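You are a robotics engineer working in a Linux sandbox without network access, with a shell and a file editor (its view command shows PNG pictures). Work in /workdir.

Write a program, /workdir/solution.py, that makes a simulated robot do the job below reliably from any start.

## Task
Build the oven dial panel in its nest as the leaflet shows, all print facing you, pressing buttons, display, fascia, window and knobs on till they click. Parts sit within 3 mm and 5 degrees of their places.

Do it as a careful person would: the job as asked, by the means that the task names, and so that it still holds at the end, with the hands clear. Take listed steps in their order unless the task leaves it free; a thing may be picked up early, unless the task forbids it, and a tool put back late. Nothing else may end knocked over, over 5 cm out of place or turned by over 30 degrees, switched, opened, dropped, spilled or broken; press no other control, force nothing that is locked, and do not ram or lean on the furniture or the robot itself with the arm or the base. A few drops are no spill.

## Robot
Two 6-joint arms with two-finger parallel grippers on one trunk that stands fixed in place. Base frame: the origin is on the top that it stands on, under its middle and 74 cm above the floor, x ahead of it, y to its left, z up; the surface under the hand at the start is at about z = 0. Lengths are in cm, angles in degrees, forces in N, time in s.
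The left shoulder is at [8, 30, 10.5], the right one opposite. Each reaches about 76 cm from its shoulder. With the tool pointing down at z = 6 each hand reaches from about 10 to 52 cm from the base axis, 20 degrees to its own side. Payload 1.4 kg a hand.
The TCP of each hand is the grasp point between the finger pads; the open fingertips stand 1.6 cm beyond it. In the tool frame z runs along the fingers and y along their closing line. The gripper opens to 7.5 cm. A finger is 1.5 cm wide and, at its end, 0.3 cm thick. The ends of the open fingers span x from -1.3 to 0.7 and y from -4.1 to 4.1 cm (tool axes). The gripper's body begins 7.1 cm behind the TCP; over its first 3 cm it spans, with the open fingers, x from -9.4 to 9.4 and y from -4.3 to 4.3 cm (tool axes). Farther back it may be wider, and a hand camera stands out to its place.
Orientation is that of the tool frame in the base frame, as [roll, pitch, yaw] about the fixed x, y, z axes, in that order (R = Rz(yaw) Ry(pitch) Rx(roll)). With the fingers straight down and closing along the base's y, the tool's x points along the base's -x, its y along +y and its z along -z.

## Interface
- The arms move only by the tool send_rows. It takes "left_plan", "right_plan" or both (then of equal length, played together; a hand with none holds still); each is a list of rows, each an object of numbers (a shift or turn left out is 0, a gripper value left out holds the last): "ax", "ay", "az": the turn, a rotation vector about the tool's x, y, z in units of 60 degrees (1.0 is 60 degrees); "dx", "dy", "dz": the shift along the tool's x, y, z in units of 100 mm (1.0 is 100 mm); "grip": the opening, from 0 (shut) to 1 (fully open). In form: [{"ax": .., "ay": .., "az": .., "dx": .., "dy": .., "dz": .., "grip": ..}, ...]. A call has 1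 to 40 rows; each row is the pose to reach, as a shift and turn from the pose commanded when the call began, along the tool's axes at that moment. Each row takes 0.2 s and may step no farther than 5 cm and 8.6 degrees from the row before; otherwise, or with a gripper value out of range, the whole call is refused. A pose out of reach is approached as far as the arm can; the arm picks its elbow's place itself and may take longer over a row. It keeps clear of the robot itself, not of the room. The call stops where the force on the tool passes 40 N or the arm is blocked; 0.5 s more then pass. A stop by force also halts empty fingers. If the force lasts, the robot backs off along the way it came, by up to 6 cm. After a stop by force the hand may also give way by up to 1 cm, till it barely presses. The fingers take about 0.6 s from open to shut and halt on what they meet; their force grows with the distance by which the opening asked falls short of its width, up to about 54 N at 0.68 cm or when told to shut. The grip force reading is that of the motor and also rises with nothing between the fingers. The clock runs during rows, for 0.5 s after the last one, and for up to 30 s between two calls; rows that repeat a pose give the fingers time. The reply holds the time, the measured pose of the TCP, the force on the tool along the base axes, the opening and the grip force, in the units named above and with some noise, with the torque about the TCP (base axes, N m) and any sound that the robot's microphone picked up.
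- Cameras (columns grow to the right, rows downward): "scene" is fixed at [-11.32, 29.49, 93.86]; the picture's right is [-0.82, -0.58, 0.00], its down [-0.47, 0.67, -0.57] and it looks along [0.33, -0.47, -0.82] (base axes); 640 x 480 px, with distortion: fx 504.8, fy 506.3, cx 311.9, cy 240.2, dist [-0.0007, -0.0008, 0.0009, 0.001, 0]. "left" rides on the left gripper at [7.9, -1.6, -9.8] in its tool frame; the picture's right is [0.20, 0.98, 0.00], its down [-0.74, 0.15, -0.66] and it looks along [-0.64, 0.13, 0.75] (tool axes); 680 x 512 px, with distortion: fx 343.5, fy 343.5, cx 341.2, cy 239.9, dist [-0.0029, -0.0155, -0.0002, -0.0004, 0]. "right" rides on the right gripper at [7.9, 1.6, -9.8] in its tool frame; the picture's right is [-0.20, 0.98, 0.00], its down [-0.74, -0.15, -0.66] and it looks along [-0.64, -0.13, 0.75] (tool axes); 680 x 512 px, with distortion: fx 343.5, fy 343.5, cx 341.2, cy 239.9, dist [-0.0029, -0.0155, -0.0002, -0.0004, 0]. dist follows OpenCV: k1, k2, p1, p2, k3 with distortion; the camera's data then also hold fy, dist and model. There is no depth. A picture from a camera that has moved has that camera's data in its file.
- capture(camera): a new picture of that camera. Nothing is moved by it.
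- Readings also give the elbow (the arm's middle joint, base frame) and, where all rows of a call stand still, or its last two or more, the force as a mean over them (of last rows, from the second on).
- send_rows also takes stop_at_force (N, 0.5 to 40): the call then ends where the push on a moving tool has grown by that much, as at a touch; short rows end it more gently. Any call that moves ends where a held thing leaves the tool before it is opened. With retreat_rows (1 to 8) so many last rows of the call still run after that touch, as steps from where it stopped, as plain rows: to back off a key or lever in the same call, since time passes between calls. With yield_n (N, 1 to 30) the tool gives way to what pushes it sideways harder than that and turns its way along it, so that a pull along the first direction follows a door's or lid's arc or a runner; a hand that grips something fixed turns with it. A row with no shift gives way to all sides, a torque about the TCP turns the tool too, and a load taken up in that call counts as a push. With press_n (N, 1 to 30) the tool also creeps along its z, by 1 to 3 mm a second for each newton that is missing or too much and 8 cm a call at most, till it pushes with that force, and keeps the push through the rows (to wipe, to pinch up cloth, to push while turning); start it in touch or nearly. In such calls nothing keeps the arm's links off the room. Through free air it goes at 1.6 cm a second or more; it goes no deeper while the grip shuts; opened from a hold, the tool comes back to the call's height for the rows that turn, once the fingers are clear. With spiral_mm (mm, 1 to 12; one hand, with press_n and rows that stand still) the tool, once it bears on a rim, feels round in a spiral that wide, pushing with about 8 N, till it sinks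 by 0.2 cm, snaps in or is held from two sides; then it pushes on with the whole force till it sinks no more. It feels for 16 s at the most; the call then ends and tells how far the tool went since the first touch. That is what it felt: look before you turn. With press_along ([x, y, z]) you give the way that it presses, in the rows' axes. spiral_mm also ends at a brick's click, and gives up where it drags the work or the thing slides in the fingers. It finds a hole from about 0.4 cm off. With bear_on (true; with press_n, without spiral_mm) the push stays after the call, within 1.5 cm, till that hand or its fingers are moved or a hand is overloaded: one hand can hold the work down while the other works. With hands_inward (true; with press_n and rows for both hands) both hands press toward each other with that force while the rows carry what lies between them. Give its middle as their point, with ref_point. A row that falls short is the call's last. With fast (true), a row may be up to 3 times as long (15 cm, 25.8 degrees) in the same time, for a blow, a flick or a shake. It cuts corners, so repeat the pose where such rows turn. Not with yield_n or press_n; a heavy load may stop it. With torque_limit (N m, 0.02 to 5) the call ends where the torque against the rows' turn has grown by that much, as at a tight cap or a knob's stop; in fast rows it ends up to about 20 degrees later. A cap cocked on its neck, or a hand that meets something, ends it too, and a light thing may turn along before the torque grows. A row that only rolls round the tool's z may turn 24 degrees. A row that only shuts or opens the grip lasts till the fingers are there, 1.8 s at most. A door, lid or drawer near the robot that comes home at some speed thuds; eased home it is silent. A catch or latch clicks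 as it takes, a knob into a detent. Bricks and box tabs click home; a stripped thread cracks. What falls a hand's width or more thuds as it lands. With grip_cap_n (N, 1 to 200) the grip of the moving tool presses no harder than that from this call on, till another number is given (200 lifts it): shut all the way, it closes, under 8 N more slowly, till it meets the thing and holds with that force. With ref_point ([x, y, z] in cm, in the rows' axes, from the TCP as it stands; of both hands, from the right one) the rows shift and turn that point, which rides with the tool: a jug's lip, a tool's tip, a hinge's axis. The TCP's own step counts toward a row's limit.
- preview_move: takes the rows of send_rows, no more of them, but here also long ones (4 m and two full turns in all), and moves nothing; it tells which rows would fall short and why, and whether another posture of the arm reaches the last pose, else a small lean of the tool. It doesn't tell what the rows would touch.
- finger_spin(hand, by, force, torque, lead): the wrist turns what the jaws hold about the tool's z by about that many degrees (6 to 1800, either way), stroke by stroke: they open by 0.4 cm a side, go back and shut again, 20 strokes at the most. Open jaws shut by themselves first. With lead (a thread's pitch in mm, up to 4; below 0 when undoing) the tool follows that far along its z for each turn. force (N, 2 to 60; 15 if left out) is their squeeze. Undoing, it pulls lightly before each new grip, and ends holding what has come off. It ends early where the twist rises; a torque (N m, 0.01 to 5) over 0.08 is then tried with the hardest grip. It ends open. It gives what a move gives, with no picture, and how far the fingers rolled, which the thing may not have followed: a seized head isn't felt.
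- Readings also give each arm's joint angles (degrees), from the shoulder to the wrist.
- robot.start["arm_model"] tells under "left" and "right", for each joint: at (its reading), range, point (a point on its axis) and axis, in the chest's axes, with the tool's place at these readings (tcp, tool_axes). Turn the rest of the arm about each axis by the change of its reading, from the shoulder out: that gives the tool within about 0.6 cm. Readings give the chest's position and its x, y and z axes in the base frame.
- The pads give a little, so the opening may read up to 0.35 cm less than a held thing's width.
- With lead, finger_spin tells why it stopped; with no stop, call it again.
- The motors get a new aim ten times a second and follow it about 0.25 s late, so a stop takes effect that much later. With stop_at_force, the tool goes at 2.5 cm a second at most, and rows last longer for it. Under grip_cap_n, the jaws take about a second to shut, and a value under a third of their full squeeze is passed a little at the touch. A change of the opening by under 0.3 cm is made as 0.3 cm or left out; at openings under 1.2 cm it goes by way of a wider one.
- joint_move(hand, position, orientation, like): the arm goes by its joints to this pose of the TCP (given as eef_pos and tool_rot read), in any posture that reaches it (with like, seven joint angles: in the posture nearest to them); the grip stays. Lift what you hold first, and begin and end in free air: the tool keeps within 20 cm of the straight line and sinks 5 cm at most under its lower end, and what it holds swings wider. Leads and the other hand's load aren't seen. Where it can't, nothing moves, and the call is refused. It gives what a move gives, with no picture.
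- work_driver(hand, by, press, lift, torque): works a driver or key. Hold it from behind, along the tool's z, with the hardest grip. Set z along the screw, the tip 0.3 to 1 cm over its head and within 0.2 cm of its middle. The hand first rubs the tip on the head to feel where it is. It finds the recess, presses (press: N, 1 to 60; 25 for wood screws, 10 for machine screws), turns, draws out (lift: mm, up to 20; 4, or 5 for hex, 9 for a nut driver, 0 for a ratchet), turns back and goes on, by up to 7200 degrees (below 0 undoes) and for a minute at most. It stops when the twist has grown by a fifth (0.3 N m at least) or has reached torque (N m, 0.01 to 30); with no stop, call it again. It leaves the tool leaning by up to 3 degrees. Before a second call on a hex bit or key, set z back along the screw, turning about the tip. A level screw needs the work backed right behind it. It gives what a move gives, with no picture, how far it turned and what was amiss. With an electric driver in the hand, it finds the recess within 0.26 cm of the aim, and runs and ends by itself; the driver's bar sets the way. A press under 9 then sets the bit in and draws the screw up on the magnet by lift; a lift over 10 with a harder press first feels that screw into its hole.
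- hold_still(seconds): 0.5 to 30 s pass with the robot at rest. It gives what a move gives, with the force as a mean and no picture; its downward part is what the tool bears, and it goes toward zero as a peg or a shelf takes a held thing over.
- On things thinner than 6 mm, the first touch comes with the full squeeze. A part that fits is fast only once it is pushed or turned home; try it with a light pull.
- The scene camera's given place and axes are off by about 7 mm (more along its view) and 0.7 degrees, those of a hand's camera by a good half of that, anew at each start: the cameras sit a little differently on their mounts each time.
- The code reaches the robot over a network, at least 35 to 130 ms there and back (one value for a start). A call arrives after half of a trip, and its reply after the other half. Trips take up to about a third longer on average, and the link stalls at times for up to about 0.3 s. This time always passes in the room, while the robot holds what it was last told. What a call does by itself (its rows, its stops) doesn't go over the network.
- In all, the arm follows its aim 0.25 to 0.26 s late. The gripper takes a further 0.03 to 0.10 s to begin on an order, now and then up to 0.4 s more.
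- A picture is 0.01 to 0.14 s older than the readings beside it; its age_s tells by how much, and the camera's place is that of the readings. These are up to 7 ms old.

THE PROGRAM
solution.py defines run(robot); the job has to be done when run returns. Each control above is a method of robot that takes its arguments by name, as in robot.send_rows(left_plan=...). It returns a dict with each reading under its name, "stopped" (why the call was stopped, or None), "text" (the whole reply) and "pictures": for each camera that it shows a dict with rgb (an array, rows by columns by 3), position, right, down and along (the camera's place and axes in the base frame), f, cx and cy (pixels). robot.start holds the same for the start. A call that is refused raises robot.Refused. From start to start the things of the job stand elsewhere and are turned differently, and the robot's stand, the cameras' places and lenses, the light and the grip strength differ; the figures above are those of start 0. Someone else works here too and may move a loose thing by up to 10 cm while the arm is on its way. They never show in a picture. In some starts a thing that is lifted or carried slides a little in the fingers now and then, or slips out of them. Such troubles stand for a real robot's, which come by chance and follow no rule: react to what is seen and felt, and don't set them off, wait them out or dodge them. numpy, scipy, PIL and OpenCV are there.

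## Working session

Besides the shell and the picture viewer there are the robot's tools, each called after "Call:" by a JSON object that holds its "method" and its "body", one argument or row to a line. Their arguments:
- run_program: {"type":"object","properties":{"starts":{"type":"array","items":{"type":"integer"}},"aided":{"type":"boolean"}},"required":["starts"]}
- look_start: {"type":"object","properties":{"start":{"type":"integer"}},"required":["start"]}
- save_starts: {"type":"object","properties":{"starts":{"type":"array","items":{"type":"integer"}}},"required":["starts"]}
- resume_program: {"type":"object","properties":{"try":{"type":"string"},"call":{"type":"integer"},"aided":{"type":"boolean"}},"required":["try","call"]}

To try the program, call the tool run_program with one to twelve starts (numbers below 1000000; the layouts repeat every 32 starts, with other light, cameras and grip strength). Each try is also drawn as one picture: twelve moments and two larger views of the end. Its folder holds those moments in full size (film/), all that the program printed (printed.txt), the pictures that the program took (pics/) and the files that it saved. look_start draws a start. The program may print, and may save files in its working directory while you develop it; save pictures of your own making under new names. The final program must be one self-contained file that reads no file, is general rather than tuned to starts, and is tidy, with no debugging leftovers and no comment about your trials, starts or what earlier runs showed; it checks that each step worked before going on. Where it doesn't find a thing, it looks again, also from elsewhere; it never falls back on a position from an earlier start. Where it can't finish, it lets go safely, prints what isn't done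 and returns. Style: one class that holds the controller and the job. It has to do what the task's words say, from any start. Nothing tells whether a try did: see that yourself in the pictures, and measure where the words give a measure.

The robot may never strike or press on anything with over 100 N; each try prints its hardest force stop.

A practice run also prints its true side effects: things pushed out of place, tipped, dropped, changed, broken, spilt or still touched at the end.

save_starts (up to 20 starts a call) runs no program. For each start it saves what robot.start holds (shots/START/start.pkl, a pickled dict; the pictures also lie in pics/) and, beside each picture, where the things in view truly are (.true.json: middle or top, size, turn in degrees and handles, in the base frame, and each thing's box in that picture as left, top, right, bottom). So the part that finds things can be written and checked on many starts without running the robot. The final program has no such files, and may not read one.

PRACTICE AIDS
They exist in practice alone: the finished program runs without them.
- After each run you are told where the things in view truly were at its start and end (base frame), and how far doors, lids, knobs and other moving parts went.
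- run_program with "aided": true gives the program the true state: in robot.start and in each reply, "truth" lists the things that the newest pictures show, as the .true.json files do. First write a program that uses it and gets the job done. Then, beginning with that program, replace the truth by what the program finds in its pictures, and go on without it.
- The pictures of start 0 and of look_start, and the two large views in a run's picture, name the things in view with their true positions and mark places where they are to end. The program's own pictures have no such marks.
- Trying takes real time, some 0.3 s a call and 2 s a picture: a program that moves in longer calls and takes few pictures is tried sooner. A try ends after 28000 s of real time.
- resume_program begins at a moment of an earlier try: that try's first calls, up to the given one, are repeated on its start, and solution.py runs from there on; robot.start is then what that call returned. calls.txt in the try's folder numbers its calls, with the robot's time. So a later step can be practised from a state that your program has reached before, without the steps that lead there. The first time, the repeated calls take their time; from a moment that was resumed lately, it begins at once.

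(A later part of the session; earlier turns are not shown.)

```bash
cd /workdir && ls -la src dev && cat src/a_geo.py src/b_shapes.py
```

```text
dev:
total 116
drwxr-xr-x 2 agent agent 4096 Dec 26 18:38 .
drwxr-xr-x 9 agent agent 4096 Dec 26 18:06 ..
-rw-r--r-- 1 agent agent 5372 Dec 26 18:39 core.py
-rw-r--r-- 1 agent agent 1242 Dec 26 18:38 data.py
-rw-r--r-- 1 agent agent  993 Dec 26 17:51 e1.py
-rw-r--r-- 1 agent agent 1757 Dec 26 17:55 e2.py
-rw-r--r-- 1 agent agent 2279 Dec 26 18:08 e3.py
-rw-r--r-- 1 agent agent 1885 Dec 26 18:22 e4.py
-rw-r--r-- 1 agent agent 2631 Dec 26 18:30 e5.py
-rw-r--r-- 1 agent agent 1714 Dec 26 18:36 e6.py
-rw-r--r-- 1 agent agent  844 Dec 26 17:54 kin.py
-rw-r--r-- 1 agent agent  864 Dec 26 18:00 ml.py
-rw-r--r-- 1 agent agent  692 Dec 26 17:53 mm.py
-rw-r--r-- 1 agent agent  483 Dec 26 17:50 mont.py
-rw-r--r-- 1 agent agent 1327 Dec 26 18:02 ortho0.py
-rw-r--r-- 1 agent agent 6301 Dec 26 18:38 pm.py
-rw-r--r-- 1 agent agent 1521 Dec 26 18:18 t.py
-rw-r--r-- 1 agent agent 1505 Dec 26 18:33 t_c2.py
-rw-r--r-- 1 agent agent  895 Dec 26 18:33 t_c3.py
-rw-r--r-- 1 agent agent 1679 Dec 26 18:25 t_ctl.py
-rw-r--r-- 1 agent agent 2281 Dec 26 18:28 t_err.py
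-rw-r--r-- 1 agent agent 2227 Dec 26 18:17 t_fing.py
-rw-r--r-- 1 agent agent 1262 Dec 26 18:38 t_m.py
-rw-r--r-- 1 agent agent 1292 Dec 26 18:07 t_nest.py
-rw-r--r-- 1 agent agent 1521 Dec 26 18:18 t_ortho.py
-rw-r--r-- 1 agent agent  833 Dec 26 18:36 t_v.py
-rw-r--r-- 1 agent agent 4062 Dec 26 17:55 xlib.py

src:
total 28
drwxr-xr-x 2 agent agent 4096 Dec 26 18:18 .
drwxr-xr-x 9 agent agent 4096 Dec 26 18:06 ..
-rw-r--r-- 1 agent agent 3552 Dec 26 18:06 a_geo.py
-rw-r--r-- 1 agent agent 5132 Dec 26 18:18 b_shapes.py
-rw-r--r-- 1 agent agent 7941 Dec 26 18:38 d_vision.py
"""Builds the oven dial panel in its nest.

Lengths are in cm and angles in degrees. Poses are 4 x 4 matrices.
"""
from itertools import product
from types import SimpleNamespace as Record

import cv2
import numpy as np
from scipy.spatial.transform import Rotation

# ---------------------------------------------------------------- geometry

X, Y, Z = np.eye(3)


def shift(x=0.0, y=0.0, z=0.0):
    pose = np.eye(4)
    pose[:3, 3] = x, y, z
    return pose


def turn(axis, degrees):
    pose = np.eye(4)
    pose[:3, :3] = cv2.Rodrigues(np.radians(degrees) * np.asarray(axis, float))[0]
    return pose


def inverse(pose):
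    result = np.eye(4)
    result[:3, :3] = pose[:3, :3].T
    result[:3, 3] = -pose[:3, :3].T @ pose[:3, 3]
    return result


def apply(pose, points):
    return np.asarray(points, float) @ pose[:3, :3].T + pose[:3, 3]


def to_pose(twist):
    """Pose from a shift (cm) and a rotation vector (degrees)."""
    return shift(*twist[:3]) @ turn(twist[3:], 1.0)


def to_twist(pose):
    return np.append(pose[:3, 3], Rotation.from_matrix(pose[:3, :3]).as_rotvec(degrees=True))


def adjoint(pose):
    """Maps a small twist in the pose's own frame to the outer frame."""
    rot, (x, y, z) = pose[:3, :3], np.radians(pose[:3, 3])
    result = np.zeros((6, 6))
    result[:3, :3] = result[3:, 3:] = rot
    result[:3, 3:] = np.array([[0, -z, y], [z, 0, -x], [-y, x, 0]]) @ rot
    return result


def spread(*sigmas):
    return np.diag(np.square(sigmas))


def yaw_of(pose):
    return np.degrees(np.arctan2(pose[1, 0], pose[0, 0]))


def lean_of(pose):
    return np.degrees(np.arccos(np.clip(pose[2, 2], -1, 1)))


def unit(vectors):
    return vectors / (np.linalg.norm(vectors, axis=-1, keepdims=True) + 1e-9)


# ---------------------------------------------------------------- the arms

SHOULDER = {"left": np.array([6.0, 30.0, 10.5]), "right": np.array([6.0, -30.0, 10.5])}
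JOINT_LOW = np.array([-140.0, -88.0, 2.0, -88.0, -88.0, -118.0])
JOINT_HIGH = np.array([140.0, 118.0, 175.0, 88.0, 88.0, 118.0])
UPPER_ARM, FOREARM, WRIST = 26.4, (24.5, 0.0, 6.0), 7.4
TOOL = (4.4, 0.0, 16.63)
DOWN = turn(Y, 180)


def joint_frames(hand, q):
    """The frames of the six joints and, last, of the tool."""
    links = (turn(Z, q[0]), shift(x=2) @ turn(Y, q[1]), shift(z=UPPER_ARM) @ turn(Y, q[2] - 90),
             shift(*FOREARM) @ turn(Y, q[3] - 90), shift(z=-WRIST) @ turn(X, q[4]), turn(Z, q[5]),
             DOWN @ shift(*TOOL))
    frames = [shift(*SHOULDER[hand])]
    for link in links:
        frames.append(frames[-1] @ link)
    return frames[1:]


def tool_pose(hand, q):
    return joint_frames(hand, q)[-1]


def joints_for(hand, pose):
    """Joint angles that give the tool this pose, or None beyond the arm's length."""
    wrist = apply(pose, np.negative(TOOL)) - SHOULDER[hand]
    azimuth = np.degrees(np.arctan2(wrist[1], wrist[0]))
    pitch, side, roll = Rotation.from_matrix((turn(Z, -azimuth) @ pose @ DOWN)[:3, :3]).as_euler("YXZ")
    out, up = np.hypot(*wrist[:2]) - 2 + WRIST * np.sin(pitch), wrist[2] + WRIST * np.cos(pitch)
    forearm = np.linalg.norm(FOREARM)
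    cosine = (out ** 2 + up ** 2 - UPPER_ARM ** 2 - forearm ** 2) / (2 * UPPER_ARM * forearm)
    if abs(cosine) > 1:
        return None
    bend = np.arccos(cosine)
    shoulder = np.arctan2(out, up) - np.arctan2(forearm * np.sin(bend), UPPER_ARM + forearm * cosine)
    elbow = bend + np.arctan2(FOREARM[2], FOREARM[0])
    return np.append(azimuth, np.degrees([shoulder, elbow, pitch + np.pi - shoulder - elbow, side, roll]))


# ---------------------------------------------------------------- shapes
# A shape is a set of sample points on the edges of convex solids and printed marks. Each sample
# knows the two faces that meet there: their normals, their colours and the way out of each.

ANY = (np.nan,) * 3
TABLE, BLUE, GREEN = (112, 158, 192), (48, 78, 140), (28, 100, 66)
BLACK, DARK, GREY, LIGHT = (32, 34, 37), (68, 70, 73), (132, 137, 140), (175, 180, 180)
WHITE, CREAM, GOLD, RED = (205, 212, 208), (170, 172, 150), (165, 145, 70), (165, 42, 36)


def rectangle(x, y, length, width):
    return np.array([x, y]) + np.array([[-1, -1], [1, -1], [1, 1], [-1, 1]]) * [length / 2, width / 2]


def circle(x, y, diameter, corners=24):
    angle = np.arange(corners) * 2 * np.pi / corners
    return np.array([x, y]) + np.column_stack([np.cos(angle), np.sin(angle)]) * diameter / 2


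def edge(start, end, normals, insides, colours, behind, crease=True, spacing=0.25):
    """Samples of the edge between two faces; `insides` holds a point of each face."""
    start, end = np.asarray(start, float), np.asarray(end, float)
    length, along = np.linalg.norm(end - start), unit(end - start)
    count = max(1, int(length / spacing + 0.1337))
    outs = unit(np.cross(along, normals))
    outs *= np.sign(np.sum(outs * (start - np.asarray(insides)), axis=1, keepdims=True))
    rest = np.concatenate([along, *normals, *outs, *colours, behind, [crease]])
    points = start + np.outer((np.arange(count) + 0.5) / count, end - start)
    return np.hstack([points, np.tile(rest, (count, 1))])


def mark(outline, z, colour, behind):
    """A flat, convex patch that faces up."""
    ring = np.column_stack([outline, np.full(len(outline), z)])
    edges = [edge(a, b, [Z, -Z], [ring.mean(0)] * 2, [colour, colour], behind)
             for a, b in zip(ring, np.roll(ring, -1, 0))]
    return Record(edges=np.vstack(edges), solids=[])


def block(outline, foot, top, colour, side=None, behind=ANY, upper=None, show="top sides foot"):
    """An upright convex solid. It tapers to the outline `upper`; `show` names its usable edges."""
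    low = np.column_stack([outline, np.full(len(outline), foot)])
    high = np.column_stack([outline if upper is None else upper, np.full(len(outline), top)])
    low_next, high_next = np.roll(low, -1, 0), np.roll(high, -1, 0)
    normals, middles = unit(np.cross(low_next - low, high - low)), (low + low_next + high + high_next) / 4
    crease, side = side is not None, colour if side is None else side
    edges = [np.zeros((0, 28))]
    for i in range(len(outline)):
        if "top" in show:
            edges.append(edge(high[i], high_next[i], [Z, normals[i]], [high.mean(0), middles[i]],
                              [colour, side], behind, crease))
        if "foot" in show:
            edges.append(edge(low[i], low_next[i], [normals[i], -Z], [middles[i], low.mean(0)],
                              [side, side], behind, False))
        if "sides" in show:
            edges.append(edge(low[i], high[i], normals[[i - 1, i]], middles[[i - 1, i]], [side, side],
                              behind, False, 0.2))
    planes = np.column_stack([normals, np.sum(normals * low, axis=1)])
    return Record(edges=np.vstack(edges), solids=[np.vstack([planes, [0, 0, 1, top], [0, 0, -1, -foot]])])


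def joined(shapes):
    return Record(edges=np.vstack([s.edges for s in shapes]), solids=[p for s in shapes for p in s.solids])


def moved(shape, pose):
    edges, rot = shape.edges.copy(), pose[:3, :3]
    edges[:, :18] = (edges[:, :18].reshape(-1, 3) @ rot.T).reshape(-1, 18)
    edges[:, :3] += pose[:3, 3]
    solids = [np.column_stack([p[:, :3] @ rot.T, p[:, 3] + p[:, :3] @ rot.T @ pose[:3, 3]])
              for p in shape.solids]
    return Record(edges=edges, solids=solids)


def hidden(points, eye, solids):
    """Which points some solid hides from the eye."""
    rays = eye - points
    points = points + 0.04 * unit(rays)
    result = np.zeros(len(points), bool)
    for planes in solids:
        speed, room = rays @ planes[:, :3].T, planes[:, 3] - 0.02 - points @ planes[:, :3].T
        when = room / np.where(speed == 0, 1e-9, speed)
        enter, leave = np.where(speed < 0, when, 0).max(1), np.where(speed >= 0, when, 1).min(1)
        result |= np.maximum(enter, 0) < leave
    return result


def visible_edges(shape, eye):
    """The samples that the eye sees, with the way across each and the colours on its two sides."""
    edges = shape.edges
    rays = eye - edges[:, :3]
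    first, second = np.sum(rays * edges[:, 6:9], 1) > 0, np.sum(rays * edges[:, 9:12], 1) > 0
    index = np.flatnonzero((first != second) | (first & (edges[:, 27] > 0)))
    index = index[~hidden(edges[index, :3], eye, shape.solids)]
    edges, first, both = edges[index], first[index, None], (first & second)[index, None]
    return Record(index=index, points=edges[:, :3], along=edges[:, 3:6],
                  across=np.where(first, edges[:, 12:15], edges[:, 15:18]),
                  inner=np.where(first, edges[:, 18:21], edges[:, 21:24]),
                  outer=np.where(both, edges[:, 21:24], edges[:, 24:27]))
```

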